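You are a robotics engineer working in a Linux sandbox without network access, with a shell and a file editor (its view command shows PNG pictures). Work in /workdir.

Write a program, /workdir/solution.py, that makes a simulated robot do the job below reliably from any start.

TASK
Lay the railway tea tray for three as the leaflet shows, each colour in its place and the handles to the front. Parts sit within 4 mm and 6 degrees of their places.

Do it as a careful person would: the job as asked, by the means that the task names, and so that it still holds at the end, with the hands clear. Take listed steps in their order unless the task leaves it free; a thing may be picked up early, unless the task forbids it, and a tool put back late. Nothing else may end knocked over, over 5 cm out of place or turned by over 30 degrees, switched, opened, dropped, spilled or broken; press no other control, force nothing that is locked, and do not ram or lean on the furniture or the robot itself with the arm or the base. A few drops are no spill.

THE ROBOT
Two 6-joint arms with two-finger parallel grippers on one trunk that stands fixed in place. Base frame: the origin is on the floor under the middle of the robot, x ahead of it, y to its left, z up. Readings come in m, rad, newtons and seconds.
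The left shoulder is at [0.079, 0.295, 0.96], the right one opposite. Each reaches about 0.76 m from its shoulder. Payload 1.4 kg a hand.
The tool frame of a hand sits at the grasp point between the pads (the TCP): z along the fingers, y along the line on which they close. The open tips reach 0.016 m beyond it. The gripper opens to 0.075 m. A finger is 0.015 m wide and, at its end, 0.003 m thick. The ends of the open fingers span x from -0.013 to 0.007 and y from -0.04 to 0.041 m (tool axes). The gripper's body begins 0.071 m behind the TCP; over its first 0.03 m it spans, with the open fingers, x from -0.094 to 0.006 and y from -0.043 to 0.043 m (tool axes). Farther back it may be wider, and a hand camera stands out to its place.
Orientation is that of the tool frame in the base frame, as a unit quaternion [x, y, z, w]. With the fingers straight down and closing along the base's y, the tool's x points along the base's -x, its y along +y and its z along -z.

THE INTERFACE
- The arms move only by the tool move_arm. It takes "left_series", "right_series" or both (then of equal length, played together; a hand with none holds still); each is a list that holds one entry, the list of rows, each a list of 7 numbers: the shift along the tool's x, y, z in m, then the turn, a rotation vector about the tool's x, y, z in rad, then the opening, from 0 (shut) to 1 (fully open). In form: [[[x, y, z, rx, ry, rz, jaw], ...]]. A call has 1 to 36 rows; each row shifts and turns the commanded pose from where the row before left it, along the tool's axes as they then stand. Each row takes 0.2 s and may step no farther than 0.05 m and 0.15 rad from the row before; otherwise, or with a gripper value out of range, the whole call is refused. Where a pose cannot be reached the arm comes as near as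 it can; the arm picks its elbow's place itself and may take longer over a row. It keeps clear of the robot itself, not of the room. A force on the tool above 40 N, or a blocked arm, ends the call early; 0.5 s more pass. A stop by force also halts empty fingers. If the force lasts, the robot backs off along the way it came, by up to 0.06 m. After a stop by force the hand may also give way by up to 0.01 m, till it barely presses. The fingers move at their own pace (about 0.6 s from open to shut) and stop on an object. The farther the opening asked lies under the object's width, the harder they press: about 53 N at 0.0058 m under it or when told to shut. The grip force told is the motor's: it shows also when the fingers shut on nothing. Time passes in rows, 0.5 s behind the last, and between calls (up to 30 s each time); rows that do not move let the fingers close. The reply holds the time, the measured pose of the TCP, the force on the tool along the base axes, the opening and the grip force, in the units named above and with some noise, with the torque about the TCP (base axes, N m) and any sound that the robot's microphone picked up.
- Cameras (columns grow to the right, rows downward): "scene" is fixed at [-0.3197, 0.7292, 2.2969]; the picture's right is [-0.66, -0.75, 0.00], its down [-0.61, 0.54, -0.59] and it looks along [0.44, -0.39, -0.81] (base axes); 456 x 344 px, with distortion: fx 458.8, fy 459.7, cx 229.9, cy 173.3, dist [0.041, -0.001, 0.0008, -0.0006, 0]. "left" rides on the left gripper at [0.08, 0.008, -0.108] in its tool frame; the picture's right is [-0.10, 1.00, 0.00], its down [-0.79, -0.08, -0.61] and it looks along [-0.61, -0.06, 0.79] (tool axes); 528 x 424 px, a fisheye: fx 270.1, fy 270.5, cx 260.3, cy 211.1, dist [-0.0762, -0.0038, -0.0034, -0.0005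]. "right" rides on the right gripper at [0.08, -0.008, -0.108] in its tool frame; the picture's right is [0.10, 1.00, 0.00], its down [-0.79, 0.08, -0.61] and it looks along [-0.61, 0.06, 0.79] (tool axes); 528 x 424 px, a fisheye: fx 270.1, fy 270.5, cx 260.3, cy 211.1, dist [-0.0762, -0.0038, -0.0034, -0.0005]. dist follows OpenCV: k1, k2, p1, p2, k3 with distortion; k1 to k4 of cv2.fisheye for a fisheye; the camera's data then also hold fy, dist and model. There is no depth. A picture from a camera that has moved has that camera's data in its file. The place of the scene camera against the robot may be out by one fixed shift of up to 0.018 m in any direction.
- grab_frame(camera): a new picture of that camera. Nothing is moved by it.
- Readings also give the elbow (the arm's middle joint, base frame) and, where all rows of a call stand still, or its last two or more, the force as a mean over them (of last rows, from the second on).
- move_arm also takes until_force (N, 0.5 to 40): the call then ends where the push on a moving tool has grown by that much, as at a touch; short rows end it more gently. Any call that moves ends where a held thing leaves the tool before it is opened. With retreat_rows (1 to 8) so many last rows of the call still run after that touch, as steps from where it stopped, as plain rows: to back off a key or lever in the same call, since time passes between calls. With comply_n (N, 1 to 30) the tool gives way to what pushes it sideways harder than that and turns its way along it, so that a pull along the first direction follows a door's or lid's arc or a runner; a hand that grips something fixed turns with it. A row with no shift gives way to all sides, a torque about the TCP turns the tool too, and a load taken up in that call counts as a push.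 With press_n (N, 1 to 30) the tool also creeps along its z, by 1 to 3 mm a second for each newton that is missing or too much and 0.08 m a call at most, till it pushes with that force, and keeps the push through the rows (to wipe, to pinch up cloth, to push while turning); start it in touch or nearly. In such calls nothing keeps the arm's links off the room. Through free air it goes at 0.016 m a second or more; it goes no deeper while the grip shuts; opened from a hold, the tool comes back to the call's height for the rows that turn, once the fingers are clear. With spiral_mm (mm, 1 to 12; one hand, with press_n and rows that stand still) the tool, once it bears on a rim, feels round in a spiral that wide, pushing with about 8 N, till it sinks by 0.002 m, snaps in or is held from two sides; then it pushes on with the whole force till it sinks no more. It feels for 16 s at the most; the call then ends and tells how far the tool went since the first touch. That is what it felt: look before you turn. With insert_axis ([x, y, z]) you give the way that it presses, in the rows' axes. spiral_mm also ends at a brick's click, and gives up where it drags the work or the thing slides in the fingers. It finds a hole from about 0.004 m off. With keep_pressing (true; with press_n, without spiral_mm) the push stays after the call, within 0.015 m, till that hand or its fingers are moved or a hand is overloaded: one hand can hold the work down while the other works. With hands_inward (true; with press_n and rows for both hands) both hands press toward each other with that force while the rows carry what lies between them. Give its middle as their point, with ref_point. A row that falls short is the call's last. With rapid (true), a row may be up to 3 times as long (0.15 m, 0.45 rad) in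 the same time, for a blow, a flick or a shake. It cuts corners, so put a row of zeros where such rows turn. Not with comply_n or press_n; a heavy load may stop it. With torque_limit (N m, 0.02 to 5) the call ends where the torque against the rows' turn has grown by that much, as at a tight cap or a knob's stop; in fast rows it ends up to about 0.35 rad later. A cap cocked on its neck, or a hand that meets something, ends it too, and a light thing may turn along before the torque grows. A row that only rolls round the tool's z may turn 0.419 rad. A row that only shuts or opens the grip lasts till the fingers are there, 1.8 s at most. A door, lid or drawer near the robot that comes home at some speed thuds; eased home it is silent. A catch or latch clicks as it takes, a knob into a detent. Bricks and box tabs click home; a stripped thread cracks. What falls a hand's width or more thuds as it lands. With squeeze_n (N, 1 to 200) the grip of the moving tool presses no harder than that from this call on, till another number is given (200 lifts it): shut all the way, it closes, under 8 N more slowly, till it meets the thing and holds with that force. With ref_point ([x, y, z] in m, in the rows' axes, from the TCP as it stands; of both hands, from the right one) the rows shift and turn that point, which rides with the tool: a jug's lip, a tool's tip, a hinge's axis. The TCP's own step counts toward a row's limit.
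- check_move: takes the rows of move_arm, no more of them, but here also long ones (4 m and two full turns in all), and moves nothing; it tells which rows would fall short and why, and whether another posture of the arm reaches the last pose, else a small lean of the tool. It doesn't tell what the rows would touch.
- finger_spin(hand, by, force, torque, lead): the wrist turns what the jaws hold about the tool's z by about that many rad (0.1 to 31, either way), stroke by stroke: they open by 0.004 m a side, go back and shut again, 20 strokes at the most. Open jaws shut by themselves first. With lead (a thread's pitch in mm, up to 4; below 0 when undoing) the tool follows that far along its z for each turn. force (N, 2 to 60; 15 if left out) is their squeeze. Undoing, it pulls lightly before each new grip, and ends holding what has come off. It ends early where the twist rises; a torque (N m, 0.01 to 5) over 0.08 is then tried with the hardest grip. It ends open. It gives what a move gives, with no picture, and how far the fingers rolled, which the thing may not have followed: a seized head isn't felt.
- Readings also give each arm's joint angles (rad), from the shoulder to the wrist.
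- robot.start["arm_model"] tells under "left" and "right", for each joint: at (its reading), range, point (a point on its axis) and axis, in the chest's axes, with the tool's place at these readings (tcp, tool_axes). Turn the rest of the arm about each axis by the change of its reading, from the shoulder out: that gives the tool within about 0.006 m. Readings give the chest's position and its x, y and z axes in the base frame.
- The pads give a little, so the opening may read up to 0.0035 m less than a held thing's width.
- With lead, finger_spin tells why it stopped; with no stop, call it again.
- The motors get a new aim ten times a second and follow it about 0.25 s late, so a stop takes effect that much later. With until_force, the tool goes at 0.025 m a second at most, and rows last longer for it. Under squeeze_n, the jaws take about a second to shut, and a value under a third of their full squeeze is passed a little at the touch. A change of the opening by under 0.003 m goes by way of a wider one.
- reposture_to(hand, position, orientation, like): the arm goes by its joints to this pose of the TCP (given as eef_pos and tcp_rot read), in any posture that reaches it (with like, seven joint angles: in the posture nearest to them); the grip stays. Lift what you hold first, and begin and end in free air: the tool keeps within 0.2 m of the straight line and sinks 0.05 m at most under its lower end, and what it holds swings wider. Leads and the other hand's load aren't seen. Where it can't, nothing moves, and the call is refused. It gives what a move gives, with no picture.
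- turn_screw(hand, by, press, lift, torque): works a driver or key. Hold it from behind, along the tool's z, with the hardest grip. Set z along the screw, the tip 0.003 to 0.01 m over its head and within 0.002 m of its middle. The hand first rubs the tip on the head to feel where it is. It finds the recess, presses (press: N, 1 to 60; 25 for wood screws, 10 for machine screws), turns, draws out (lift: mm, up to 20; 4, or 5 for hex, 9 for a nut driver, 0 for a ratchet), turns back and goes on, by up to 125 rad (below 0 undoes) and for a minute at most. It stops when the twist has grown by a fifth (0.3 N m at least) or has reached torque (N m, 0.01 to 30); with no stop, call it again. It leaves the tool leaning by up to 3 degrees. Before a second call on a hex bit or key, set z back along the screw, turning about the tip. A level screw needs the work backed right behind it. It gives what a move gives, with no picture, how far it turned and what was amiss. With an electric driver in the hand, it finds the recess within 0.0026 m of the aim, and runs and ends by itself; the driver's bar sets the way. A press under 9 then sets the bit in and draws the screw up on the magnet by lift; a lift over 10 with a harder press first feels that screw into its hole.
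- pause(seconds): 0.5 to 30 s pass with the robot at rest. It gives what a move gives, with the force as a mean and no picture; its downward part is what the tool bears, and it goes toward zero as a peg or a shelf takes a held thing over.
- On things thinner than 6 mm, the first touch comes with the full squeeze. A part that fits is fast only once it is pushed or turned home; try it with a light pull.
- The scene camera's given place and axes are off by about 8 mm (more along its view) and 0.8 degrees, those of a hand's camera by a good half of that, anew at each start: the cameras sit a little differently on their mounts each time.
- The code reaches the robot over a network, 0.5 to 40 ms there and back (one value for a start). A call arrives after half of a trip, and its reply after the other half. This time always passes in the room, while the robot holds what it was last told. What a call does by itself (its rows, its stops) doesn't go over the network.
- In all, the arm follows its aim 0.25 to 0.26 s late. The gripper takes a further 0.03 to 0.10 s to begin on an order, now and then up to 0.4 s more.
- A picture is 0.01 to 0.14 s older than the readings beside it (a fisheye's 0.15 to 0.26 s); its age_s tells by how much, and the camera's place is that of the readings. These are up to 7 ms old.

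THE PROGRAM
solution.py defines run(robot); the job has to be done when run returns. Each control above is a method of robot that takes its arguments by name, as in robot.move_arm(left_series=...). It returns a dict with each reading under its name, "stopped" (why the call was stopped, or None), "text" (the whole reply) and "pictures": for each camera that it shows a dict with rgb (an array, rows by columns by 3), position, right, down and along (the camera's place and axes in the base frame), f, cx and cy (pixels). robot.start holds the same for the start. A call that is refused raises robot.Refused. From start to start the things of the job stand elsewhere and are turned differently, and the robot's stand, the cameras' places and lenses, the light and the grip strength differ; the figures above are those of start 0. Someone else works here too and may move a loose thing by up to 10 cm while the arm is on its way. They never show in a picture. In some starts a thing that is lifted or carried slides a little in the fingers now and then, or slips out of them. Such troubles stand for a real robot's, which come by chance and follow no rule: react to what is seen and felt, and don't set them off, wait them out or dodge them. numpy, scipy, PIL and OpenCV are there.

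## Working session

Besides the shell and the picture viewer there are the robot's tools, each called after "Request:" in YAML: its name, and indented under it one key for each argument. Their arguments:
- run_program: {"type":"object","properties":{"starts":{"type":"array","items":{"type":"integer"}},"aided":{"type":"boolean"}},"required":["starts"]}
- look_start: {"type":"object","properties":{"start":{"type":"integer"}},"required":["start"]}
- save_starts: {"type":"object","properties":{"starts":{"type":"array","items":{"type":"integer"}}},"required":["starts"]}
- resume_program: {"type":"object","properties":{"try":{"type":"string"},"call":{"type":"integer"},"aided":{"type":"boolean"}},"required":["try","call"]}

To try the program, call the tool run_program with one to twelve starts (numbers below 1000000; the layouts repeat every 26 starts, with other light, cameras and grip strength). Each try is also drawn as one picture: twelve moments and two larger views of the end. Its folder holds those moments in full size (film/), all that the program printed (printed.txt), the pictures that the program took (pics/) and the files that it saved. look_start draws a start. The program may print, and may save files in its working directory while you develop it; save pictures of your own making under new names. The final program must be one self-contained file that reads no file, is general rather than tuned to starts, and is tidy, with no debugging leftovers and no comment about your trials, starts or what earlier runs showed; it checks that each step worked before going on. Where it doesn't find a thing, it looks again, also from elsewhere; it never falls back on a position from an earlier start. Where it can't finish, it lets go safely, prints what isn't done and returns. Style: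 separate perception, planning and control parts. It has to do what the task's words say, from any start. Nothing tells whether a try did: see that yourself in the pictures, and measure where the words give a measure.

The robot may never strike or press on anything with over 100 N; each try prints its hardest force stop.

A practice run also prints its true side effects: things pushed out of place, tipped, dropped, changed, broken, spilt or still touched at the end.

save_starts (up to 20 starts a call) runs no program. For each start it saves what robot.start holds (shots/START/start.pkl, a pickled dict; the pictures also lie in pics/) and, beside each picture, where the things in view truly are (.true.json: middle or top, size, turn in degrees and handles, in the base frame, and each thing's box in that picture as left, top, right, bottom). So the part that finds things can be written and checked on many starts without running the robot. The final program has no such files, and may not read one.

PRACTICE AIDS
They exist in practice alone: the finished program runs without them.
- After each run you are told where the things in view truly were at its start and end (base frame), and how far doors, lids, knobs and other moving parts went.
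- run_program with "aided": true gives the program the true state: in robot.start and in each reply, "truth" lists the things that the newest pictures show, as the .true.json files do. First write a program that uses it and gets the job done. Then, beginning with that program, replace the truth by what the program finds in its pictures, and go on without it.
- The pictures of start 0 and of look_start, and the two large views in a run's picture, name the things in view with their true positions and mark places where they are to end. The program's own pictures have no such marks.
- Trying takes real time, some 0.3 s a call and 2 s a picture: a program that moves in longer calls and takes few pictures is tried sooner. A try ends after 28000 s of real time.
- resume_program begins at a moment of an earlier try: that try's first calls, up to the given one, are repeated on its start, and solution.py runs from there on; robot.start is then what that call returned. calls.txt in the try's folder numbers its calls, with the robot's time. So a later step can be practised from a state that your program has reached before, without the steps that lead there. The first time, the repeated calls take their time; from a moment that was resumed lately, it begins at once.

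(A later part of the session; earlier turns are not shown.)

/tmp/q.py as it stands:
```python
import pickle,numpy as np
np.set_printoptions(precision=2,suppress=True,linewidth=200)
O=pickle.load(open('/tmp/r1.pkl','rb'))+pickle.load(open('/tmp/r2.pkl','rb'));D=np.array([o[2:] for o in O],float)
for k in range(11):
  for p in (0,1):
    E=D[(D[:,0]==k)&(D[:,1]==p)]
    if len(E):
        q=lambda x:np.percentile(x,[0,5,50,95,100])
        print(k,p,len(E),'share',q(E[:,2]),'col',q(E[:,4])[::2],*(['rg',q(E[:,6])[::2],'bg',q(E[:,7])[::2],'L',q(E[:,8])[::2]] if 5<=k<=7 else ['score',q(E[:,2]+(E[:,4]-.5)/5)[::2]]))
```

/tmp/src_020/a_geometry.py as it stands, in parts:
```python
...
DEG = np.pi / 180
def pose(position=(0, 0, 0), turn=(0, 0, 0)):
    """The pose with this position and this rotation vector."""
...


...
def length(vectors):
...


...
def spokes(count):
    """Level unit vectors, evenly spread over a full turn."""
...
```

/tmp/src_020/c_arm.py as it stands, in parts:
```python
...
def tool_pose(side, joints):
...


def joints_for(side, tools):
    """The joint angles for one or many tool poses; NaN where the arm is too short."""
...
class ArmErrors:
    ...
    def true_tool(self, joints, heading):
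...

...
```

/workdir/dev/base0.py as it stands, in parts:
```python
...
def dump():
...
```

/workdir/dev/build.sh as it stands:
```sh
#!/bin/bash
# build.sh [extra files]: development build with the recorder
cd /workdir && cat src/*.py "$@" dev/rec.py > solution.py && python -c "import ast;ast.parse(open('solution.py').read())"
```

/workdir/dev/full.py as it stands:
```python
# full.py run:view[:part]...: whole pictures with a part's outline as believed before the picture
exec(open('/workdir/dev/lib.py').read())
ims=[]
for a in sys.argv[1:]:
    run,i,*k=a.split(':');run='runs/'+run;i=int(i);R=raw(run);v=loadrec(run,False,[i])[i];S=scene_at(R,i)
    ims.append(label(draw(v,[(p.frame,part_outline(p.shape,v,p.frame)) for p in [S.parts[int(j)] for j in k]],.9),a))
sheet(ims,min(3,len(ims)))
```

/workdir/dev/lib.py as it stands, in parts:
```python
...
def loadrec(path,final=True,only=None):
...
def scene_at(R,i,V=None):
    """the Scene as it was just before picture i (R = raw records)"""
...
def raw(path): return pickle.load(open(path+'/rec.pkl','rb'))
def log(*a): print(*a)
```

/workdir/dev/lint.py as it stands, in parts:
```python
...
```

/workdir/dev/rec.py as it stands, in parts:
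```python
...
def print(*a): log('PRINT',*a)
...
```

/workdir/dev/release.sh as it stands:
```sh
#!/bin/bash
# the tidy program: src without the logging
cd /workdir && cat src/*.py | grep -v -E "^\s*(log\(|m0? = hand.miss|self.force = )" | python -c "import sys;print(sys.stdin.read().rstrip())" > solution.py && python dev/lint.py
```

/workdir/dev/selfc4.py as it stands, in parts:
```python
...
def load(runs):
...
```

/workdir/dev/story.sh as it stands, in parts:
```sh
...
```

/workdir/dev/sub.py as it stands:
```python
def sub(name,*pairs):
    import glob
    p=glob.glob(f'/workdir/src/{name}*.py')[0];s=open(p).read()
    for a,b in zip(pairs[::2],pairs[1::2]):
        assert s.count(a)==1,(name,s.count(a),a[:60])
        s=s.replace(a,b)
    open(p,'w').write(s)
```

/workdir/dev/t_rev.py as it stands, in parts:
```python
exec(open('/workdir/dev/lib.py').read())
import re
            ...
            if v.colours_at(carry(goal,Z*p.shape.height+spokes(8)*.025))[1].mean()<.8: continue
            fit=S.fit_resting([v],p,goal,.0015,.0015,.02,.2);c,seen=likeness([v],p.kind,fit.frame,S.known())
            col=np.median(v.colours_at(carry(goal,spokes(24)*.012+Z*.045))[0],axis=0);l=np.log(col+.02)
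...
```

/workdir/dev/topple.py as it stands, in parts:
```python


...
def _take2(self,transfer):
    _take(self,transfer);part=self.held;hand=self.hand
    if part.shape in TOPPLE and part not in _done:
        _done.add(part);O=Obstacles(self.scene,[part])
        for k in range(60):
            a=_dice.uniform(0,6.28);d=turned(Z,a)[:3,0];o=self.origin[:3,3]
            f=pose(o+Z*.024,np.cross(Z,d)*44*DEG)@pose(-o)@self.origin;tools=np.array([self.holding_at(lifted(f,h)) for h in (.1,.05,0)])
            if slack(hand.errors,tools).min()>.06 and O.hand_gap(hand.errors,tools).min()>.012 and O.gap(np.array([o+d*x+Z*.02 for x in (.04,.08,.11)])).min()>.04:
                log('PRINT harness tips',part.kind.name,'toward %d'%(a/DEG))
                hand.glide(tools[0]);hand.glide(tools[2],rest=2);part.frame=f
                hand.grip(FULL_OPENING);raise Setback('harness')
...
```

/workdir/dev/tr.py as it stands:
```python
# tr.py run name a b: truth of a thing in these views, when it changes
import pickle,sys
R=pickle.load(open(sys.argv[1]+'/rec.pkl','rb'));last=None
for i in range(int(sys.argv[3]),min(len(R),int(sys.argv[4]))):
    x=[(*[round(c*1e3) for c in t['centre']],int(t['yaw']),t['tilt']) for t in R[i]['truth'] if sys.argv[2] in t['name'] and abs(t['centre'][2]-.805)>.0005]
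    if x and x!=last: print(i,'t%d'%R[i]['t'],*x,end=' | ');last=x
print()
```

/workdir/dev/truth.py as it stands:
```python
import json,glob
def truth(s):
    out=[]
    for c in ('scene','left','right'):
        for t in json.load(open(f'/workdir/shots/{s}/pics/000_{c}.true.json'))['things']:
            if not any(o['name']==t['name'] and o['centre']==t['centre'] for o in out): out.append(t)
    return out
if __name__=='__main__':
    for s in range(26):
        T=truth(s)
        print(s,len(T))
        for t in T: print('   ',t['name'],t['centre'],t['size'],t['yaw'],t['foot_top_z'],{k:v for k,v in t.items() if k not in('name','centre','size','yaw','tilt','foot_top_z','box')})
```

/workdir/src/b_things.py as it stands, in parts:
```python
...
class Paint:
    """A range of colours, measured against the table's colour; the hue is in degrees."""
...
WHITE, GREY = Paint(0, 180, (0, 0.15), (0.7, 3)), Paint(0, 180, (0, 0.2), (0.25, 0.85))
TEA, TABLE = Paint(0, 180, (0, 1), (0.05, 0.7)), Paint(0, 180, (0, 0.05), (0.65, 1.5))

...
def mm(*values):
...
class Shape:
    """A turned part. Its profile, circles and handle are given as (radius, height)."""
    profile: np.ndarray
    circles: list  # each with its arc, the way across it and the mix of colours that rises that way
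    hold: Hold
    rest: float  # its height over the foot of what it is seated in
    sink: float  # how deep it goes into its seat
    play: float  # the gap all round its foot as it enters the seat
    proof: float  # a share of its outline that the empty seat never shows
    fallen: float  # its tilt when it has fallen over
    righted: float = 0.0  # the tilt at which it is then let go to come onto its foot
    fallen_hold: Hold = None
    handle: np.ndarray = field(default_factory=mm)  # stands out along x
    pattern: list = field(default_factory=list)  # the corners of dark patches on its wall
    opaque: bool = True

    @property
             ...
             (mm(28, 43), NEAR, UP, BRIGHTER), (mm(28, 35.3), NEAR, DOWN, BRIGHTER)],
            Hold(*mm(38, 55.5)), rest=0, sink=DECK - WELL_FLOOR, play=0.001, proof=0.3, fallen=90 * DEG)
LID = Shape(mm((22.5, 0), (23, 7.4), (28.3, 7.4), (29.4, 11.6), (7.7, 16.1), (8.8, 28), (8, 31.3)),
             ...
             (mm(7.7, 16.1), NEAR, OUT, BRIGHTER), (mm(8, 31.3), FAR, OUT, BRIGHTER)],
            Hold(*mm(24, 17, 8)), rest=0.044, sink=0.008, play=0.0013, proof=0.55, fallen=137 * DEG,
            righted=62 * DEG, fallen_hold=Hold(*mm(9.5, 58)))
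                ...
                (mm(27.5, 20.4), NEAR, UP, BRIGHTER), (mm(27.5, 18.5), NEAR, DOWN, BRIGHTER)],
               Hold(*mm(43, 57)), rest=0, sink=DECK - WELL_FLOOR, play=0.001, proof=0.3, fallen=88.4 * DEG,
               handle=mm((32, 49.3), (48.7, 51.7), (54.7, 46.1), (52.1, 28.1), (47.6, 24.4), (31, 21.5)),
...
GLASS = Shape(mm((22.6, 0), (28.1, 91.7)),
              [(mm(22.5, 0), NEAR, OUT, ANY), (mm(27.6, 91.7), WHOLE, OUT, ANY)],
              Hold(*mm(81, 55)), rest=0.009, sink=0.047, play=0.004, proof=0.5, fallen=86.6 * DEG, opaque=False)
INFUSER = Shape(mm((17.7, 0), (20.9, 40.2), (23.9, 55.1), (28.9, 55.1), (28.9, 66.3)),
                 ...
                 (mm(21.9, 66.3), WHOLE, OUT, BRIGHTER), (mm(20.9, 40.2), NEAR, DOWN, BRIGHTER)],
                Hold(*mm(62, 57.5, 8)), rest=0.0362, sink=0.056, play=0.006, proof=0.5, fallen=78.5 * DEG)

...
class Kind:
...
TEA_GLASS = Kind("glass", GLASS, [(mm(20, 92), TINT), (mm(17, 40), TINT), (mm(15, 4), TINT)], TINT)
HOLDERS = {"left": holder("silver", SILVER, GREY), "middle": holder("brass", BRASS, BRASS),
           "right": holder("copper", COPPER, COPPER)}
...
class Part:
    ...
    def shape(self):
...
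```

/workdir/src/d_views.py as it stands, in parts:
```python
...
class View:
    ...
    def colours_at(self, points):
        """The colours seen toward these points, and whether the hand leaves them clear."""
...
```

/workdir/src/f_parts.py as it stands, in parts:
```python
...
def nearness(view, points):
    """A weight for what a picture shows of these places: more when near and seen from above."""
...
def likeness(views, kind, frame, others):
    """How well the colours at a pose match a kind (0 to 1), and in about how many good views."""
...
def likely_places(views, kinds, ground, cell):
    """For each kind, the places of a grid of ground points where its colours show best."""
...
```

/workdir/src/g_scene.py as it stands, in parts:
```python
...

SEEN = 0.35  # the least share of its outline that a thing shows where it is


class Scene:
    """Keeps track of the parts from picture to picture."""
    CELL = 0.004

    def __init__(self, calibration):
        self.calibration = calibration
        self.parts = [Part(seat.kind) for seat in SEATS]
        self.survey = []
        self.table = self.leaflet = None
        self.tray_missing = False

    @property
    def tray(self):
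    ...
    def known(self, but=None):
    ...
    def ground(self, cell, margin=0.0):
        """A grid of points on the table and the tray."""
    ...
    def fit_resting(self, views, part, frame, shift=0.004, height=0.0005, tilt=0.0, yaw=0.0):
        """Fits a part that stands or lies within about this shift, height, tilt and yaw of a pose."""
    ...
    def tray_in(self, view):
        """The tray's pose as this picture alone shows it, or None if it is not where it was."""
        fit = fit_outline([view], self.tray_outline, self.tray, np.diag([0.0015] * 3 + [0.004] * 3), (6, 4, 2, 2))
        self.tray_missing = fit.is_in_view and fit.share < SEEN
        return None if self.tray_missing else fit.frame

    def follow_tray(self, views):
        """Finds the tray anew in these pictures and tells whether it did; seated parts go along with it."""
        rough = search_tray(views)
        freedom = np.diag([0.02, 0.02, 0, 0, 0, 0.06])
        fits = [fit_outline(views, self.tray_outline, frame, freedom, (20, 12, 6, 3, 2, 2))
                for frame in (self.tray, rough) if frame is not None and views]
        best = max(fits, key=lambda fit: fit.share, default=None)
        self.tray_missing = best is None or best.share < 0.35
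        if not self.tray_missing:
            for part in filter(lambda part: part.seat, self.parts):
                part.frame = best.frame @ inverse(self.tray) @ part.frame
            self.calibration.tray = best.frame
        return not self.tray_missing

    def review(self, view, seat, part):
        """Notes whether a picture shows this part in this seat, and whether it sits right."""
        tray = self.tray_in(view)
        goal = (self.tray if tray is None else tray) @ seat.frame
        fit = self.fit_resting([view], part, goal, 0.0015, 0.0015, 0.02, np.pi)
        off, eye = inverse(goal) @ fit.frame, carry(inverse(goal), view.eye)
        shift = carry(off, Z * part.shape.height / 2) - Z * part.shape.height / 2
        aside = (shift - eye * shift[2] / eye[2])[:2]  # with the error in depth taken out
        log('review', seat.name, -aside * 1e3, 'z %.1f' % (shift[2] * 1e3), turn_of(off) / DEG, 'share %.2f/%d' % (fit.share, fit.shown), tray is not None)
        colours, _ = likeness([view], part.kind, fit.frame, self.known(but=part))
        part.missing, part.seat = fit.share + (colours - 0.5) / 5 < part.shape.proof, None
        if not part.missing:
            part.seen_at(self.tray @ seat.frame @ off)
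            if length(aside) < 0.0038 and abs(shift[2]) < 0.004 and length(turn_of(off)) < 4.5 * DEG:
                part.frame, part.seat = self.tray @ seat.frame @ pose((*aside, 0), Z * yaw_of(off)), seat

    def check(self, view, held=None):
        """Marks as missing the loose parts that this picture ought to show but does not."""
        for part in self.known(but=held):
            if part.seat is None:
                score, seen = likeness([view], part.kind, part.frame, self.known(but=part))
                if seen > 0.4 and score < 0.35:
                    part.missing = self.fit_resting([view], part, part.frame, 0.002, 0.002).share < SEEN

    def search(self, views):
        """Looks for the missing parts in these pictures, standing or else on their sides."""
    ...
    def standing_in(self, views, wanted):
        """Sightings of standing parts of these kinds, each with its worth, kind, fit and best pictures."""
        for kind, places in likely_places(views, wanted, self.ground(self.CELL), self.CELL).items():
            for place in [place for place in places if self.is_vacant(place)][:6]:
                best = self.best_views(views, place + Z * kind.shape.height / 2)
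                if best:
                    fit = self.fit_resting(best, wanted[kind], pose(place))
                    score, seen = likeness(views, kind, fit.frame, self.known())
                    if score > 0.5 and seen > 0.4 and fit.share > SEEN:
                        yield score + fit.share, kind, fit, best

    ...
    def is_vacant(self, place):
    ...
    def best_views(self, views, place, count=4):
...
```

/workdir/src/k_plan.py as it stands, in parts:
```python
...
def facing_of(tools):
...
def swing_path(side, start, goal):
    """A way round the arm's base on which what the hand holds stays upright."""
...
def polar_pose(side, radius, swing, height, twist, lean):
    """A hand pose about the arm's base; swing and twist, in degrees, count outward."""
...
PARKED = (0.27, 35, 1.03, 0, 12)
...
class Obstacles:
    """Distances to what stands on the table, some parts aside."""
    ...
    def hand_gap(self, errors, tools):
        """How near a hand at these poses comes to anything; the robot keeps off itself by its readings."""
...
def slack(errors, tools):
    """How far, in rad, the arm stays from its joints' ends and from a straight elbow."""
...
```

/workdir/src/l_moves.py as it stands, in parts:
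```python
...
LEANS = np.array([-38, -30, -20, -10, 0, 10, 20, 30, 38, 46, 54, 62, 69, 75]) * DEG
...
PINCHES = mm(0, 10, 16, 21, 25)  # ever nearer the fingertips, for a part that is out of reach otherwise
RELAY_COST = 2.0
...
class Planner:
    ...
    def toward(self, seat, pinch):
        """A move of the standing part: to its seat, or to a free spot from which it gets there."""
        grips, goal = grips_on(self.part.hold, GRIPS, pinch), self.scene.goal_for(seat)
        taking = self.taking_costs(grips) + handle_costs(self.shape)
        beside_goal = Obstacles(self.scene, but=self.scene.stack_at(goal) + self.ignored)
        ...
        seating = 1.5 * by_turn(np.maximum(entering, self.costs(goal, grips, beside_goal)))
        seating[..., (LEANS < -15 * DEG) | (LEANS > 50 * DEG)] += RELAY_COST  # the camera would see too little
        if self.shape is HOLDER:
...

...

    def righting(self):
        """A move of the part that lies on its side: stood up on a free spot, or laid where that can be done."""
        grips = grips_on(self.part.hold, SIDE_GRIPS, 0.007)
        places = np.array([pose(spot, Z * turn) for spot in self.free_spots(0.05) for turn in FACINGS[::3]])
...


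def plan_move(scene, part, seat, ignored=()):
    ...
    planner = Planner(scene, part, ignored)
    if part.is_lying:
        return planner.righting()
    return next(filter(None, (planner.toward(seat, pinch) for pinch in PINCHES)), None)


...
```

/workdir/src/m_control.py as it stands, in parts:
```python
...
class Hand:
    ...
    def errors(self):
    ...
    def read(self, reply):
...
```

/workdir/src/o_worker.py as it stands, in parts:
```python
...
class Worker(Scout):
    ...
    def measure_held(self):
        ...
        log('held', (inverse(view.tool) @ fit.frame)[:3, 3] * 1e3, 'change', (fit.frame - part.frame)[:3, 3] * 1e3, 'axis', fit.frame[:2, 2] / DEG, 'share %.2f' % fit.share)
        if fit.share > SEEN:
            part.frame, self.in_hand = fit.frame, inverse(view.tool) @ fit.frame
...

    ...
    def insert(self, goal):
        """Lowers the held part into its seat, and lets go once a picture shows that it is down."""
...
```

```bash
cd /workdir && cat > /tmp/e7.py <<'EOF'
import sys;sys.path.insert(0,'/workdir/dev')
from sub import sub
sub('b_','''HOLDERS = {"left"''','''SEATED_GLASS = Kind("glass in a holder", GLASS, [(mm(12, 47), VEIL)])
HOLDERS = {"left"''','''TEA, TABLE =''','''VEIL = Paint(-110, 115, (0, 0.2), (0.28, 0.7))  # metal seen through glass
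TEA, TABLE =''',
'''    proof: float  # a share of its outline that the empty seat never shows''','''    proof: float  # how well outline and colours have to match to tell it from its empty seat''',
'proof=0.3, fallen=90','proof=0.4, fallen=90','proof=0.3, fallen=88.4','proof=0.4, fallen=88.4','proof=0.5, fallen=78.5','proof=0.55, fallen=78.5')
sub('g_','''        colours, _ = likeness([view], part.kind, fit.frame, self.known(but=part))
        part.missing, part.seat = fit.share + (colours - 0.5) / 5 < part.shape.proof, None
''','''        kind = SEATED_GLASS if part.kind is TEA_GLASS else part.kind
        colours, _ = likeness([view], kind, fit.frame, self.known(but=part))
        evidence = fit.share + (colours - 0.5) / 5 + 0.1 * (not part.missing)
        part.missing, part.seat = evidence < part.shape.proof, None
''')
sub('l_','''(LEANS > 50 * DEG)] += RELAY_COST  # the''','''(LEANS > 50 * DEG)] += 5 * RELAY_COST  # the''')
EOF
python /tmp/e7.py; sed -i 's/c,seen=likeness(\[v\],p.kind,/c,seen=likeness([v],SEATED_GLASS if p.kind is TEA_GLASS else p.kind,/' dev/t_rev.py
python dev/t_rev.py /tmp/r1.pkl runs/024_* runs/018_start{1,2,3} & python dev/t_rev.py /tmp/r2.pkl runs/023_* runs/018_start{4,5,10}; wait; sed -i 's/5<=k<=7/0/' /tmp/q.py; python /tmp/q.py | grep "^[567] "; python dev/layouts.py 20 0 11
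```

```text
5 0 46 share [0.05 0.17 0.27 0.36 0.4 ] col [0.01 0.01 0.13] score [-0.05  0.17  0.3 ]
5 1 26 share [0.55 0.6  0.81 0.86 0.88] col [0.92 0.99 0.99] score [0.64 0.91 0.98]
6 0 41 share [0.18 0.21 0.31 0.38 0.43] col [0.01 0.01 0.01] score [0.08 0.21 0.34]
6 1 45 share [0.55 0.56 0.79 0.91 0.92] col [0.82 0.99 0.99] score [0.65 0.88 1.02]
7 0 49 share [0.01 0.05 0.25 0.37 0.4 ] col [0.01 0.01 0.04] score [-0.09  0.15  0.3 ]
7 1 41 share [0.56 0.66 0.83 0.9  0.92] col [0.21 0.87 0.99] score [0.63 0.89 1.02]
20 sug:R38(4) lid:L20(5)R38(2) sil:R20(7)R38(4) bra:L38(4) cop:R30(2) gla:L30(1) gla:L54(8)R30(1) gla:R69(9)R30(1) gre:L30(2) bla:R46(3) red:R46(3) 10s
0 sug:R30(3) lid:R38(2) sil:R30(5) bra:L20(5)R30(2) cop:R20(3) gla:L30(1) gla:R30(1) gla:L54(6)R20(1) gre:L30(1) bla:R62(8)R30(1) red:L20(3)R20(1) 9s
11 sug:R20(3) lid:L38(3) sil:R30(3) bra:L10(5)R20(2) cop:R20(2) gla:R30(1) gla:L30(2) gla:L75(11)R20(0) gre:L20(1) bla:R30(1) red:L38(2) 8s
```

```bash
cd /workdir && sed -i 's/pose(o+Z\*.024,np.cross(Z,d)\*44\*DEG)/pose(o+Z*.029,np.cross(Z,d)*(44 if part.shape in (GLASS,INFUSER) else 64)*DEG)/; s/range(60)/range(200)/' dev/topple.py && bash dev/build.sh dev/topple.py; python dev/lint.py | head -1
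```

```text
undefined set() unused {'__getattr__', '_'}
```

Request:
run_program:
  starts: [6,7,9,20]
  aided: true

```text
start 6: the program ran to its end; ended at 1371 s after 968 calls; force stops 0; side effects: none; picture: runs/025_start6/film.png
truly, at the start (base frame, m): silver glass holder middle [0.282, 0.105, 0.768], turned -159.0 degrees; tea glass middle [0.632, 0.463, 0.786], turned 166.0 degrees; green tea infuser middle [0.395, 0.365, 0.773], turned 78.0 degrees; brass glass holder middle [0.288, -0.018, 0.768], turned -118.0 degrees; tea glass middle [0.489, 0.352, 0.786], turned -17.0 degrees; black tea infuser middle [0.597, -0.231, 0.773], turned -142.0 degrees; copper glass holder middle [0.348, -0.3, 0.768], turned -154.0 degrees; tea glass middle [0.499, -0.353, 0.786], turned -121.0 degrees; red tea infuser middle [0.596, 0.204, 0.773], turned -153.0 degrees; sugar pot middle [0.495, -0.228, 0.766], turned -88.0 degrees; sugar pot lid middle [0.337, 0.26, 0.756], turned -137.0 degrees; well tray middle [0.47, 0.0, 0.753], turned -90.0 degrees
truly, at the end (base frame, m): silver glass holder middle [0.43, 0.092, 0.778], turned -90.0 degrees; tea glass middle [0.443, 0.0, 0.805], turned -9.0 degrees; green tea infuser middle [0.444, 0.092, 0.828], turned 115.0 degrees; brass glass holder middle [0.428, -0.001, 0.778], turned -90.0 degrees; tea glass middle [0.444, 0.091, 0.805], turned -39.0 degrees; black tea infuser middle [0.442, 0.0, 0.828], turned 124.0 degrees; copper glass holder middle [0.429, -0.091, 0.778], turned -90.0 degrees; tea glass middle [0.444, -0.092, 0.805], turned 4.0 degrees; red tea infuser middle [0.444, -0.092, 0.828], turned -154.0 degrees; sugar pot middle [0.522, -0.045, 0.776], turned -67.0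 degrees; sugar pot lid middle [0.523, -0.045, 0.81], turned -146.0 degrees

start 7: the program ran to its end; ended at 1621 s after 1113 calls; force stops 0; side effects: none; picture: runs/025_start7/film.png
truly, at the start (base frame, m): silver glass holder middle [0.354, -0.161, 0.768], turned -9.0 degrees; tea glass middle [0.366, 0.034, 0.786], turned 64.0 degrees; green tea infuser middle [0.567, 0.472, 0.773], turned -45.0 degrees; brass glass holder middle [0.399, 0.301, 0.768], turned -97.0 degrees; tea glass middle [0.642, 0.339, 0.786], turned -33.0 degrees; black tea infuser middle [0.752, -0.397, 0.773], turned -166.0 degrees; copper glass holder middle [0.332, -0.279, 0.768], turned -169.0 degrees; tea glass middle [0.478, -0.241, 0.786], turned 61.0 degrees; red tea infuser middle [0.433, 0.451, 0.773], turned 145.0 degrees; sugar pot middle [0.426, -0.336, 0.766], turned -56.0 degrees; sugar pot lid middle [0.42, 0.195, 0.756], turned -6.0 degrees; well tray middle [0.52, 0.0, 0.753], turned -90.0 degrees
truly, at the end (base frame, m): silver glass holder middle [0.48, 0.091, 0.778], turned -90.0 degrees; tea glass middle [0.494, 0.0, 0.805], turned -176.0 degrees; green tea infuser middle [0.494, 0.092, 0.828], turned 163.0 degrees; brass glass holder middle [0.48, 0.001, 0.778], turned -90.0 degrees; tea glass middle [0.494, -0.092, 0.805], turned -168.0 degrees; black tea infuser middle [0.494, 0.001, 0.828], turned -161.0 degrees; copper glass holder middle [0.48, -0.091, 0.778], turned -90.0 degrees; tea glass middle [0.495, 0.092, 0.805], turned 0.0 degrees; red tea infuser middle [0.493, -0.092, 0.828], turned 0.0 degrees; sugar pot middle [0.572, -0.045, 0.776], turned -25.0 degrees; sugar pot lid middle [0.572, -0.045, 0.81], turned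 -17.0 degrees

start 9: the program ran to its end; ended at 1612 s after 1017 calls; force stops 0; side effects: none; picture: runs/025_start9/film.png
truly, at the start (base frame, m): silver glass holder middle [0.334, -0.26, 0.768], turned -141.0 degrees; tea glass middle [0.569, 0.489, 0.786], turned -51.0 degrees; green tea infuser middle [0.428, 0.251, 0.773], turned 116.0 degrees; brass glass holder middle [0.294, 0.051, 0.768], turned 42.0 degrees; tea glass middle [0.591, 0.342, 0.786], turned 44.0 degrees; black tea infuser middle [0.455, -0.245, 0.773], turned -130.0 degrees; copper glass holder middle [0.288, -0.08, 0.768], turned 162.0 degrees; tea glass middle [0.582, -0.23, 0.786], turned -21.0 degrees; red tea infuser middle [0.35, 0.346, 0.773], turned 120.0 degrees; sugar pot middle [0.492, -0.364, 0.766], turned 170.0 degrees; sugar pot lid middle [0.536, 0.24, 0.756], turned -105.0 degrees
truly, at the end (base frame, m): silver glass holder middle [0.43, 0.093, 0.778], turned -92.0 degrees; tea glass middle [0.443, 0.0, 0.805], turned 163.0 degrees; green tea infuser middle [0.444, 0.092, 0.828], turned -64.0 degrees; brass glass holder middle [0.43, 0.0, 0.778], turned -90.0 degrees; tea glass middle [0.444, 0.092, 0.805], turned 84.0 degrees; black tea infuser middle [0.444, 0.0, 0.828], turned 13.0 degrees; copper glass holder middle [0.43, -0.091, 0.778], turned -90.0 degrees; tea glass middle [0.444, -0.092, 0.805], turned -147.0 degrees; red tea infuser middle [0.444, -0.093, 0.828], turned 11.0 degrees; sugar pot middle [0.523, -0.045, 0.776], turned -144.0 degrees; sugar pot lid middle [0.523, -0.046, 0.81], turned -104.0 degrees

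start 20: the program ran to its end; ended at 3880 s after 2139 calls; force stops 0; side effects: tea glass0 on the floor; tea holder1 on the floor; picture: runs/025_start20/film.png
truly, at the start (base frame, m): silver glass holder middle [0.529, -0.348, 0.768], turned 87.0 degrees; tea glass middle [0.397, -0.056, 0.786], turned -128.0 degrees; green tea infuser middle [0.485, 0.453, 0.773], turned -37.0 degrees; brass glass holder middle [0.423, 0.177, 0.768], turned -160.0 degrees; tea glass middle [0.745, 0.305, 0.786], turned -43.0 degrees; black tea infuser middle [0.688, -0.459, 0.773], turned 149.0 degrees; copper glass holder middle [0.488, -0.478, 0.768], turned -112.0 degrees; tea glass middle [0.792, -0.287, 0.786], turned -46.0 degrees; red tea infuser middle [0.522, 0.151, 0.773], turned -161.0 degrees; sugar pot middle [0.51, -0.575, 0.766], turned 171.0 degrees; sugar pot lid middle [0.483, 0.318, 0.756], turned 84.0 degrees; well tray middle [0.57, -0.05, 0.753], turned -90.0 degrees
truly, at the end (base frame, m): silver glass holder middle [0.529, 0.043, 0.778], turned -89.0 degrees; tea glass middle [0.778, -0.221, 0.025], turned 106.0 degrees; green tea infuser middle [0.544, 0.042, 0.828], turned -140.0 degrees; brass glass holder middle [0.428, 0.35, 0.028], turned -41.0 degrees; tea glass middle [0.545, 0.042, 0.805], turned 138.0 degrees; black tea infuser middle [0.688, -0.459, 0.773], turned 149.0 degrees; copper glass holder middle [0.53, -0.142, 0.778], turned -90.0 degrees; tea glass middle [0.752, -0.34, 0.765], turned -30.0 degrees; red tea infuser middle [0.522, 0.151, 0.773], turned -161.0 degrees; sugar pot middle [0.621, -0.095, 0.776], turned -129.0 degrees; sugar pot lid middle [0.622, -0.094, 0.81], turned 14.0 degrees
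```

```bash
cd /workdir; for s in 6 7 9 20; do bash dev/story.sh runs/025_start$s | sed 's/!harness|//g; s/harness tips/TIP/g; s/toward [0-9]*//g' | cut -c1-2200; echo; done
```

```text
23 sugar pot r 30|34 lid l 30|43 silver l 20|45 !silver gone|47 found silver 0 0.49|47 silver l 20|56 brass l 20|65 copper r 20|70 !TIP copper |72 found copper 0 0.63|72 copper r 20|81 glass l 20|86 !TIP glass |88 found glass 0 0.87|88 glass l 20|97 glass r 30|102 !TIP glass |104 found glass 87 0.72|104 glass l 38|109 !TIP glass |111 found glass 86 0.89|111 glass l -36 relay  LYING|118 glass l 20|127 glass r -42 relay  LYING|134 glass r 20|135 !glass gone|137 found glass 87 0.67|137 glass r 66 relay  LYING|144 glass r 30|153 green l 20|157 !SLIP|159 found green 80 0.82|159 green l 60 relay  LYING|164 !TIP green |166 found green 80 0.82|166 green l 66 relay  LYING|173 green l 30|182 black r 30|187 !TIP black |189 found black 80 0.79|189 black r -30 relay  LYING|196 black r 30|205 red l 30|210 !TIP red |212 found red 80 0.83|212 red l -30 relay  LYING|219 red l 30|232 !The tray is laid.|

23 sugar pot r 30|32 lid r 38|43 silver r 30 relay|50 silver l 20|59 brass l 30|68 copper r 20|73 !TIP copper |75 found copper 87 0.66|75 copper r 54 relay  LYING|82 copper l 20 relay|83 !copper is turned otherwise than expected.|83 copper r 30|92 glass l 20|97 !TIP glass |99 found glass 87 0.83|99 glass r 38|104 !TIP glass |113 found glass 86 0.87|113 glass l 38|115 !glass gone|117 found glass 0 0.91|117 glass r -36 relay  LYING|124 glass r 38|125 !glass gone|127 found glass 0 0.74|127 glass r 38|136 glass l -42 relay  LYING|143 glass l 30|152 glass l 54 relay|157 !TIP glass |159 found glass 87 0.86|159 glass l -60 relay  LYING|164 !left hand has no clear way.|166 glass l 72 relay  LYING|173 glass l 38|174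 !glass gone|176 found glass 88 0.87|176 glass l -42 relay  LYING|183 glass r 30|183 !left hand has no clear way.|183 glass r 38|183 !left hand has no clear way.|183 glass r 38|183 !left hand has no clear way.|183 glass l 38|192 green l 30|197 !TIP green |199 found green 80 0.77|199 green l -48 relay  LYING|206 green l 30|215 black r 54 relay|220 !TIP black |222 found black 80 0.91|222 black r -30 relay  LYING|229 black r 30|238 red l 38|243 !TIP red |245 found red 79 0.74|245 red l 54 relay  LYING|252 red l 38|265 !The tray is laid.|

23 sugar pot r 30|32 lid l 38|41 silver r 30|46 !TIP silver |48 found silver 0 0.38|48 silver r 30|50 !silver gone|52 found silver 0 0.38|52 silver r 30|63 brass r 20|74 copper l 30|85 glass l 30|90 !TIP glass |92 found glass 86 0.98|92 glass l 30|97 !TIP glass |99 found glass 88 0.95|99 glass r 30|104 !TIP glass |106 found glass 86 0.77|106 glass l 60 relay  LYING|113 glass l 30|122 glass l -66 relay  LYING|129 glass r 66 relay  LYING|130 !glass gone|132 found glass 87 0.79|132 glass r 66 relay  LYING|134 !right arm fell short.|134 glass r 102 relay  LYING|141 glass r 66 relay  LYING|148 glass l 20|157 glass r 20 relay black|162 !TIP black |164 found black 80 0.73|164 glass r -42 relay  LYING|171 glass r 20|180 green l 20|185 !TIP green |187 found green 79 0.82|187 green l 20 relay red|192 !TIP red |194 found red 79 0.63|194 green l -42 relay  LYING|201 green l 20|210 black r -30 relay  LYING|217 black r 20|226 red l 66 relay  LYING|233 red l 30|246 !The tray is laid.|

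23 sugar pot r 38|36 lid l 20 relay|43 lid r 38|52 silver r 20 relay|57 !TIP silver |59 found silver 0 0.55|59 silver r 20 relay|66 silver r 38|81 brass l 38|86 !TIP brass |109 !no brass is seen within reach.|127 !no brass is seen within reach.|145 !no brass is seen within reach.|145 copper r 30|154 glass l 30|159 !TIP glass |182 glass l 54 relay|187 !TIP glass |189 found glass 88 0.90|207 glass l 54 relay  LYING|232 glass l 30|259 glass r 69 relay|264 !TIP glass |266 found glass 87 0.76|284 !no glass is seen within reach.|286 found glass 88 0.82|304 !no glass is seen within reach.|306 found glass 87 0.82|324 !no glass is seen within reach.|326 found glass 87 0.80|326 green l 30|331 !TIP green |333 found green 79 0.83|333 green l 60 relay  LYING|340 green r 38|372 !no brass is seen within reach.|390 !no brass is seen within reach.|408 !no brass is seen within reach.|426 !no glass is seen within reach.|428 found glass 86 0.67|446 !no glass is seen within reach.|448 found glass 87 0.75|466 !no glass is seen within reach.|471 found glass 88 0.79|489 !no brass is seen within reach.|507 !no brass is seen within reach.|525 !no brass is seen within reach.|543 !no glass is seen within reach.|545 found glass 87 0.76|563 !no glass is seen within reach.|565 found glass 87 0.70|583 !no glass is seen within reach.|586 !Not in place: brass, glass (middle well), glass (right well), black (middle well), red (right well).|
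```

```bash
cd /workdir && cat > /tmp/q.py <<'EOF'
exec(open('/workdir/dev/lib.py').read())
run='runs/025_start7';R=raw(run);M=pickle.load(open(run+'/mov.pkl','rb'))
import re
for n,vi in re.findall(r'#(\d+) v(\d+)\] PRINT Setback: the left hand has no clear',open(run+'/log.txt').read())[:2]:
    n,vi=int(n),int(vi);S=scene_at(R,vi);m=[m for m in M if m['n']<=n and m['side']=='left'][-1];E=S.calibration.errors['left']
    t=E.true_tool(m['q1'],0);print(n,vi,'q',m['q1'],'pos',t[:3,3],'facing',facing_of(t)/DEG,'lean',np.arctan2(-t[2,0],-t[2,2])/DEG,'roll',t[2,1]/DEG,'slack',slack(E,t))
    O=Obstacles(S,[S.held]);g=polar_pose('left',*PARKED);P=np.array([t,*swing_path('left',t,g)]);print(slack(E,P));print(O.hand_gap(E,P))
EOF
python /tmp/q.py; grep -E " v(159|16[0-4])\]" runs/025_start7/log.txt | grep -v "aim\|lying" | cut -c1-130; python dev/tr.py runs/025_start9 silver 44 56; python dev/full.py 025_start9:49:2 025_start9:50:2 025_start9:53:2;  grep -E " v(4[7-9]|5[0-5])\]" runs/025_start9/log.txt | cut -c1-100
```

```text
680 164 q [ 0.19  0.94 -0.8   1.06 -0.25  1.05] pos [0.6  0.4  0.91] facing -48.2114608980413 lean 26.205567891021786 roll 12.697963938745646 slack 0.17639038894522474
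[0.18 0.21 0.24 0.27 0.29 0.32 0.34 0.36 0.38 0.4  0.39 0.35 0.3  0.27 0.23 0.2  0.16]
[0.1  0.1  0.11 0.11 0.12 0.12 0.13 0.13 0.14 0.14 0.12 0.11 0.1  0.09 0.08 0.07 0.07]
764 183 q [ 0.1   0.27  0.52  0.9  -0.69 -1.42] pos [0.35 0.19 0.91] facing 89.73511413839962 lean -41.77697889229396 roll -0.9112812434795674 slack 0.6153631321942759
[0.62 0.52 0.41 0.32 0.23 0.14 0.08 0.03 0.01 0.01 0.03 0.05 0.08 0.11 0.14 0.16]
[0.12 0.13 0.14 0.14 0.14 0.14 0.13 0.11 0.1  0.09 0.08 0.07 0.07 0.07 0.07 0.07]
[ 980 #658 v159] found glass [654.  379.7 764. ] tilt 87 share 0.86
[ 980 #658 v159] ===== glass (right well) left lean -60 cost 8.8 False [685. 346.] [352.4 234.8]  LYING
[1008 #675 v162] opening 54.7 [-1.2 -1.7 -0.5] [-3.5 -1.9 -5.5]
[1009 #677 v163] held [-76.3  -0.1  43.9] change [ 1.8 -4.2  5.7] axis [-38.3  42.5] share 0.88
[1013 #680 v164] held [-76.4   0.   45.6] change [ 0.9 -0.3 -1.3] axis [-38.6  42.2] share 0.62
[1013 #680 v164] PRINT Setback: the left hand has no clear way.
44 t237 (334, -260, 768, -141, 0) | 46 t246 (333, -260, 916, -140, 0) | 47 t262 (322, -229, 768, -155, 0) | 50 t280 (307, -287, 768, -156, 0) | 
[ 265 #180 v48] lying? silver holder [ 331.6 -245.7  740. ] share 0.27 colour 0.50 3.4
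[ 265 #180 v48] lying? silver holder [ 631.7 -260.5  740. ] share 0.24 colour 0.34 0.2
[ 265 #180 v48] lying? silver holder [ 631.4 -180.5  740. ] share 0.24 colour 0.50 0.0
[ 265 #180 v48] found silver holder [ 334.4 -241.5  766.6] tilt 0 share 0.38
[ 265 #180 v48] ===== silver holder (left well) right lean 30 cost 3.1 True [ 334.4 -241.5] [448.3  
[ 274 #183 v49] aim [-0.   0.3 -1.5] share 0.57 turn -0.0
[ 280 #187 v50] aim [-9.2 -3.3 -0.5] share 0.06 turn 0.3
[ 280 #187 v50] PRINT Setback: the silver holder is no longer where it was.
[ 283 #188 v50] missing silver holder
[ 290 #194 v52] lying? silver holder [ 315.9 -301.8  740. ] share 0.24 colour 0.40 3.4
[ 290 #194 v52] lying? silver holder [478.9 -53.1 757. ] share 0.26 colour 0.12 0.2
[ 290 #194 v52] lying? silver holder [ 627.7 -260.5  740. ] share 0.35 colour 0.50 0.0
[ 290 #194 v52] found silver holder [ 319.3 -299.3  766.7] tilt 0 share 0.38
[ 290 #194 v52] ===== silver holder (left well) right lean 30 cost 3.0 True [ 319.3 -299.3] [448.3  
[ 298 #197 v53] aim [-0.1 -0.5 -3.3] share 0.53 turn -0.2
[ 304 #201 v54] aim [-0.6  0.5  4.4] share 0.78 turn 0.1
[ 308 #205 v55] aim [ 0.   0.5 -0.8] share 0.78 turn 0.1
[ 312 #207 v55] opening 57.5 [-0.2 -0.3 -0.8] [-0.2 -0.3 -0.8]
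```

View /workdir/view/a.png

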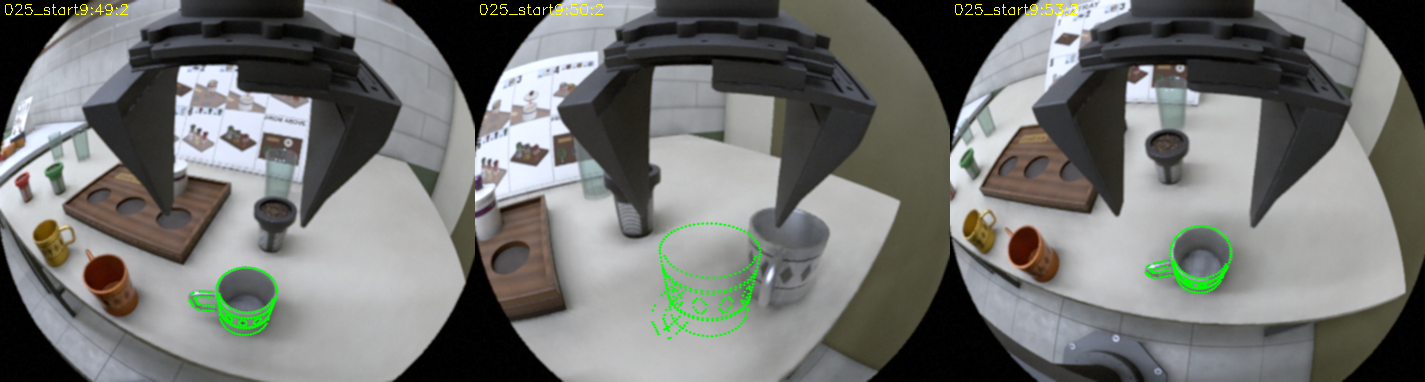

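```bash
cd /workdir && cat > /tmp/e8.py <<'EOF'
import sys;sys.path.insert(0,'/workdir/dev')
from sub import sub
sub('k_','''def polar_pose(''','''def joint_path(side, start, goal):
    """A way on which all joints turn evenly, so that none meets its end."""
    first, last = np.nan_to_num(joints_for(side, np.array([start, goal])))
    count = int(np.abs(last - first).max() / 0.08) + 2
    return [*tool_pose(side, np.linspace(first, last, count + 1)[1:-1]), goal]


def polar_pose(''','''    for rise, radius in itertools.product((0, 0.05, 0.1), (1, 0.65, 0.58, 0.52, 0.46, 0.4, 0.33)):''',
'''    for way, rise, radius in itertools.product((swing_path, joint_path), (0, 0.05, 0.1),
                                               (1, 0.65, 0.58, 0.52, 0.46, 0.4, 0.33)):''','''for tool in swing_path(side, first, last)] or''','''for tool in way(side, first, last)] or''')
EOF
python /tmp/e8.py; cat > dev/t_search.py <<'EOF'
exec(open('/workdir/dev/lib.py').read())
import re
def log(*a): pass
out=[]
def cands(S,views,kinds,tag,true):
    wanted={k:Part(k) for k in kinds}
    for kind, places in likely_places(views, wanted, S.ground(S.CELL), S.CELL).items():
        for place in [p for p in places if S.is_vacant(p)][:6]:
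            best=S.best_views(views,place+Z*kind.shape.height/2)
            if best:
                fit=S.fit_resting(best,wanted[kind],pose(place));score,seen=likeness(views,kind,fit.frame,S.known())
                d=[(length((f-fit.frame)[:2,3]),k is kind) for k,f in true];d,same=min(d)
                out.append((tag,kind.name,1 if d<.012 and same else 0 if d>.045 else 2,fit.share,score,seen,run))
for run in sys.argv[2:]:
    R=raw(run);V=loadrec(run,True,range(22));S=scene_at(R,23);true=[(p.kind,p.frame) for p in S.parts if p.frame is not None]
    for p in S.parts: p.missing=True
    cands(S,V[:22],{p.kind for p in S.parts},'survey',true)
    L=open(run+'/log.txt').read();ids=[int(m)+1 for m in re.findall(r' v(\d+)\] ===== .*\]  \n',L)];V=loadrec(run,False,ids)
    for i in ids:
        S=scene_at(R,i+1);v=V[i];loose=[p for p in S.known() if not p.seat and not p.is_lying];true=[(p.kind,p.frame) for p in S.known()]
        if not loose or S.held: continue
        p=max(loose,key=lambda p:nearness(v,p.middle)*v.colours_at(p.middle+spokes(8)*.03)[1].mean());p.missing=True;n=len(out)
        cands(S,[v],{p.kind},'one',true)
        if not any(o[2]==1 for o in out[n:]): out.append(('one',p.kind.name,1,0,0,0,run+':%d'%i))
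pickle.dump(out,open(sys.argv[1],'wb'))
EOF
python dev/t_search.py /tmp/r1.pkl runs/024_* runs/018_start{1,2,3} runs/025_start9 & python dev/t_search.py /tmp/r2.pkl runs/023_* runs/018_start{4,5,10} runs/025_start{6,7}; wait
cat > /tmp/q.py <<'EOF'
import pickle,numpy as np
np.set_printoptions(precision=2,suppress=True,linewidth=200)
O=pickle.load(open('/tmp/r1.pkl','rb'))+pickle.load(open('/tmp/r2.pkl','rb'))
for tag in ('survey','one'):
  for k in sorted({o[1] for o in O}):
    T=np.array([o[3:6] for o in O if o[:3]==(tag,k,1)]);F=np.array([o[3:6] for o in O if o[:3]==(tag,k,0) and o[5]>.4 and o[4]>.4]).reshape(-1,3)
    print(tag,k[:8],len(T),'share',np.sort(T[:,0])[:3],'col',np.sort(T[:,1])[:3],'seen %.1f'%T[:,2].min(),'| false',len(F),F[np.argsort(-F[:,0])[:2],:2].ravel())
EOF
python /tmp/q.py
```

```text
Traceback (most recent call last):
  File "/workdir/dev/t_search.py", line 17, in <module>
    cands(S,V[:22],{p.kind for p in S.parts},'survey',true)
    ~~~~~^^^^^^^^^^^^^^^^^^^^^^^^^^^^^^^^^^^^^^^^^^^^^^^^^^
  File "/workdir/dev/t_search.py", line 12, in cands
    d=[(length((f-fit.frame)[:2,3]),k is kind) for k,f in true];d,same=min(d)
                                                                       ~~~^^^
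ValueError: min() iterable argument is empty
Traceback (most recent call last):
  File "/workdir/dev/t_search.py", line 17, in <module>
    cands(S,V[:22],{p.kind for p in S.parts},'survey',true)
    ~~~~~^^^^^^^^^^^^^^^^^^^^^^^^^^^^^^^^^^^^^^^^^^^^^^^^^^
  File "/workdir/dev/t_search.py", line 12, in cands
    d=[(length((f-fit.frame)[:2,3]),k is kind) for k,f in true];d,same=min(d)
                                                                       ~~~^^^
ValueError: min() iterable argument is empty
Traceback (most recent call last):
  File "/tmp/q.py", line 7, in <module>
    print(tag,k[:8],len(T),'share',np.sort(T[:,0])[:3],'col',np.sort(T[:,1])[:3],'seen %.1f'%T[:,2].min(),'| false',len(F),F[np.argsort(-F[:,0])[:2],:2].ravel())
              ~^^^^
TypeError: 'int' object is not subscriptable
```

```bash
cd /workdir && sed -i 's/S=scene_at(R,23)/S=scene_at(R,24)/; s/range(22))/range(24))/; s/V\[:22\]/V[:24]/' dev/t_search.py; python dev/t_search.py /tmp/r1.pkl runs/024_* runs/018_start{1,2,3} runs/025_start9 2>&1 | tail -3 & python dev/t_search.py /tmp/r2.pkl runs/023_* runs/018_start{4,5,10} runs/025_start{6,7} 2>&1 | tail -3; wait; python /tmp/q.py 2>&1 | tail -20
```

```text
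survey black in 25 share [0.6  0.63 0.65] col [0.8  0.9  0.91] seen 2.2 | false 125 [0.23 0.84 0.22 0.57]
survey brass ho 25 share [0.44 0.47 0.47] col [0.94 0.98 0.98] seen 4.3 | false 3 [0.07 0.42 0.07 0.48]
survey copper h 25 share [0.46 0.48 0.49] col [0.83 0.85 0.89] seen 2.2 | false 0 []
survey glass 75 share [0.59 0.61 0.62] col [0.84 0.84 0.86] seen 2.8 | false 0 []
survey green in 25 share [0.78 0.78 0.83] col [0.97 0.98 0.98] seen 3.6 | false 83 [0.17 0.56 0.16 0.66]
survey lid 25 share [0.75 0.87 0.88] col [0.86 0.88 0.9 ] seen 3.1 | false 0 []
survey red infu 25 share [0.78 0.78 0.8 ] col [0.97 0.97 0.97] seen 4.3 | false 0 []
survey silver h 25 share [0.37 0.4  0.4 ] col [0.73 0.8  0.81] seen 3.5 | false 73 [0.2  0.71 0.19 0.45]
survey sugar po 25 share [0.6  0.69 0.7 ] col [0.84 0.88 0.88] seen 2.2 | false 32 [0.2  0.48 0.16 0.44]
one black in 32 share [0.67 0.72 0.78] col [0.83 0.99 0.99] seen 0.6 | false 27 [0.38 0.53 0.36 0.61]
one brass ho 32 share [0.47 0.47 0.49] col [0.9  0.93 0.95] seen 1.6 | false 0 []
one copper h 35 share [0.52 0.55 0.56] col [0.45 0.48 0.51] seen 1.7 | false 0 []
one glass 107 share [0.43 0.48 0.49] col [0.73 0.76 0.76] seen 1.0 | false 1 [0.23 0.55]
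one green in 35 share [0.   0.84 0.85] col [0.   0.99 0.99] seen 0.0 | false 12 [0.13 0.59 0.13 0.83]
one lid 22 share [0.83 0.9  0.93] col [0.91 0.91 0.93] seen 1.1 | false 0 []
one red infu 50 share [0.85 0.85 0.86] col [0.99 0.99 0.99] seen 1.5 | false 0 []
one silver h 41 share [0.28 0.31 0.36] col [0.5  0.54 0.62] seen 1.7 | false 9 [0.19 0.41 0.19 0.5 ]
one sugar po 25 share [0.76 0.8  0.83] col [0.83 0.89 0.89] seen 1.4 | false 16 [0.24 0.51 0.24 0.54]
```

```bash
cd /workdir && cat > /tmp/q2.py <<'EOF'
import glob,re,collections,numpy as np
A=collections.defaultdict(list);H=collections.defaultdict(list)
for f in glob.glob('runs/02[345]_*/log.txt')+glob.glob('runs/018*/log.txt'):
    for l in open(f):
        if '=====' in l:
            k=re.findall('pot|lid|holder|glass|infuser',l)[-1]+('L' if 'LYING' in l else '')
        m=re.search(r'\] (aim|held) .*share ([\d.]+)',l)
        if m: (A if m[1]=='aim' else H)[k].append(float(m[2]))
for k in sorted(A): print(k,len(A[k]),'aim',sorted(A[k])[:12] if k!='lid' else sorted(A[k])[11:21],'held',sorted(H[k])[:7])
EOF
python /tmp/q2.py
```

```text
glass 315 aim [0.07, 0.07, 0.07, 0.08, 0.09, 0.2, 0.37, 0.42, 0.48, 0.49, 0.51, 0.53] held [0.19, 0.24, 0.26, 0.29, 0.53, 0.55, 0.56]
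glassL 48 aim [0.31, 0.6, 0.62, 0.7, 0.7, 0.71, 0.71, 0.71, 0.73, 0.74, 0.75, 0.76] held [0.17, 0.18, 0.2, 0.22, 0.23, 0.29, 0.39]
holder 324 aim [0.0, 0.03, 0.06, 0.07, 0.08, 0.46, 0.47, 0.52, 0.53, 0.53, 0.53, 0.53] held [0.53, 0.57, 0.61, 0.61, 0.61, 0.61, 0.62]
holderL 3 aim [0.71, 0.8, 0.82] held [0.81, 0.82, 0.84, 0.86]
infuser 288 aim [0.66, 0.68, 0.71, 0.74, 0.76, 0.76, 0.76, 0.76, 0.76, 0.77, 0.77, 0.77] held [0.56, 0.59, 0.6, 0.61, 0.61, 0.62, 0.62]
infuserL 33 aim [0.68, 0.69, 0.7, 0.73, 0.75, 0.76, 0.78, 0.78, 0.79, 0.8, 0.8, 0.82] held [0.6, 0.63, 0.66, 0.68, 0.68, 0.7, 0.7]
lid 133 aim [0.01, 0.07, 0.07, 0.69, 0.69, 0.72, 0.74, 0.75, 0.75, 0.76] held [0.57, 0.6, 0.61, 0.62, 0.63, 0.65, 0.65]
pot 82 aim [0.05, 0.06, 0.74, 0.75, 0.75, 0.76, 0.76, 0.76, 0.76, 0.76, 0.77, 0.77] held [0.62, 0.65, 0.66, 0.66, 0.68, 0.7, 0.7]
```

```bash
cd /workdir && cat > /tmp/e9.py <<'EOF'
import sys;sys.path.insert(0,'/workdir/dev')
from sub import sub
sub('b_','''# how well outline and colours have to match to tell it from its empty seat''','''# the least share of its outline that it shows where it is''',
'proof=0.4, fallen=90','proof=0.37, fallen=90','proof=0.4, fallen=88.4','proof=0.27, fallen=88.4','proof=0.55, fallen=78.5','proof=0.42, fallen=78.5',
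'proof=0.55, fallen=137','proof=0.42, fallen=137','proof=0.5, fallen=86.6','proof=0.35, fallen=86.6')
sub('g_','''SEEN = 0.35  # the least share of its outline that a thing shows where it is


''','','''    CELL = 0.004
''','''    CELL = 0.004
    TRAY_PROOF = 0.35
''','fit.is_in_view and fit.share < SEEN','fit.is_in_view and fit.share < self.TRAY_PROOF','best.share < 0.35','best.share < self.TRAY_PROOF',
'''        evidence = fit.share + (colours - 0.5) / 5 + 0.1 * (not part.missing)
        part.missing, part.seat = evidence < part.shape.proof, None
''','''        doubt = (1 - colours) / 5 + (0.04 if part.missing else -0.06)  # an empty seat has edges too
        part.missing, part.seat = fit.share - doubt < part.shape.proof, None
''','0.002, 0.002).share < SEEN','0.002, 0.002).share < part.shape.proof',
'if score > 0.5 and seen > 0.4 and fit.share > SEEN','if score > 0.42 and seen > 0.4 and fit.share > kind.shape.proof')
sub('o_','fit.is_in_view and fit.share < SEEN','fit.is_in_view and fit.share < part.shape.proof','if fit.share > SEEN','if fit.share > part.shape.proof')
sub('l_','def righting(self):','def righting(self, pinch=0.0):','SIDE_GRIPS, 0.007)','SIDE_GRIPS, max(pinch, 0.007))',
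'''    if part.is_lying:
        return planner.righting()
    return next(filter(None, (planner.toward(seat, pinch) for pinch in PINCHES)), None)
''','''    plans = map(planner.righting, PINCHES[::2]) if part.is_lying else map(partial(planner.toward, seat), PINCHES)
    return next(filter(None, plans), None)
''')
EOF
python /tmp/e9.py; bash dev/release.sh; bash dev/build.sh; python dev/lint.py | head -1; python dev/t_lying.py 5 24
```

```text
undefined set() unused {'run', '_'}
long []
undefined set() unused {'_', '__getattr__'}
16 fuser r0.41 y290 r-12>66(6)  9s | 11 fuser r0.45 y102 l-24>54(5)  7s | 23 glass r0.30 y137 r33>119(9) r-20>66(5)  11s | 0 glass r0.49 y359 l21>108(8) l-26>59(5)  10s | 4 fuser r0.28 y84 l-18>59(5)  10s | 5 glass r0.75 y350 NONE 15s | 3 fuser r0.42 y303 l-18>59(5)  9s | 2 glass r0.40 y177 r50>-35(6)  8s | 15 fuser r0.59 y21 r48>126(14) l-24>54(5)  19s | 7 fuser r0.46 y23 l17>96(7) l-18>59(4)  14s | 7 fuser r0.75 y313 NONE 18s | 7 glass r0.63 y322 l45>132(11) r-26>59(5)  10s | 21 fuser r0.59 y6 l35>114(9) l-18>59(4)  14s | 19 fuser r0.56 y0 r35>114(8) r-18>59(4)  13s | 0 fuser r0.31 y157 l-24>54(5)  6s | 22 glass r0.29 y116 l-32>54(5)  6s | 14 glass r0.42 y287 r15>102(8) r-20>66(5)  12s | 19 glass r0.36 y115 l-32>54(5)  6s | 3 fuser r0.26 y182 r0>-77(8) r48>-29(5)  15s | 6 fuser r0.36 y84 l-18>59(5)  8s | 
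```

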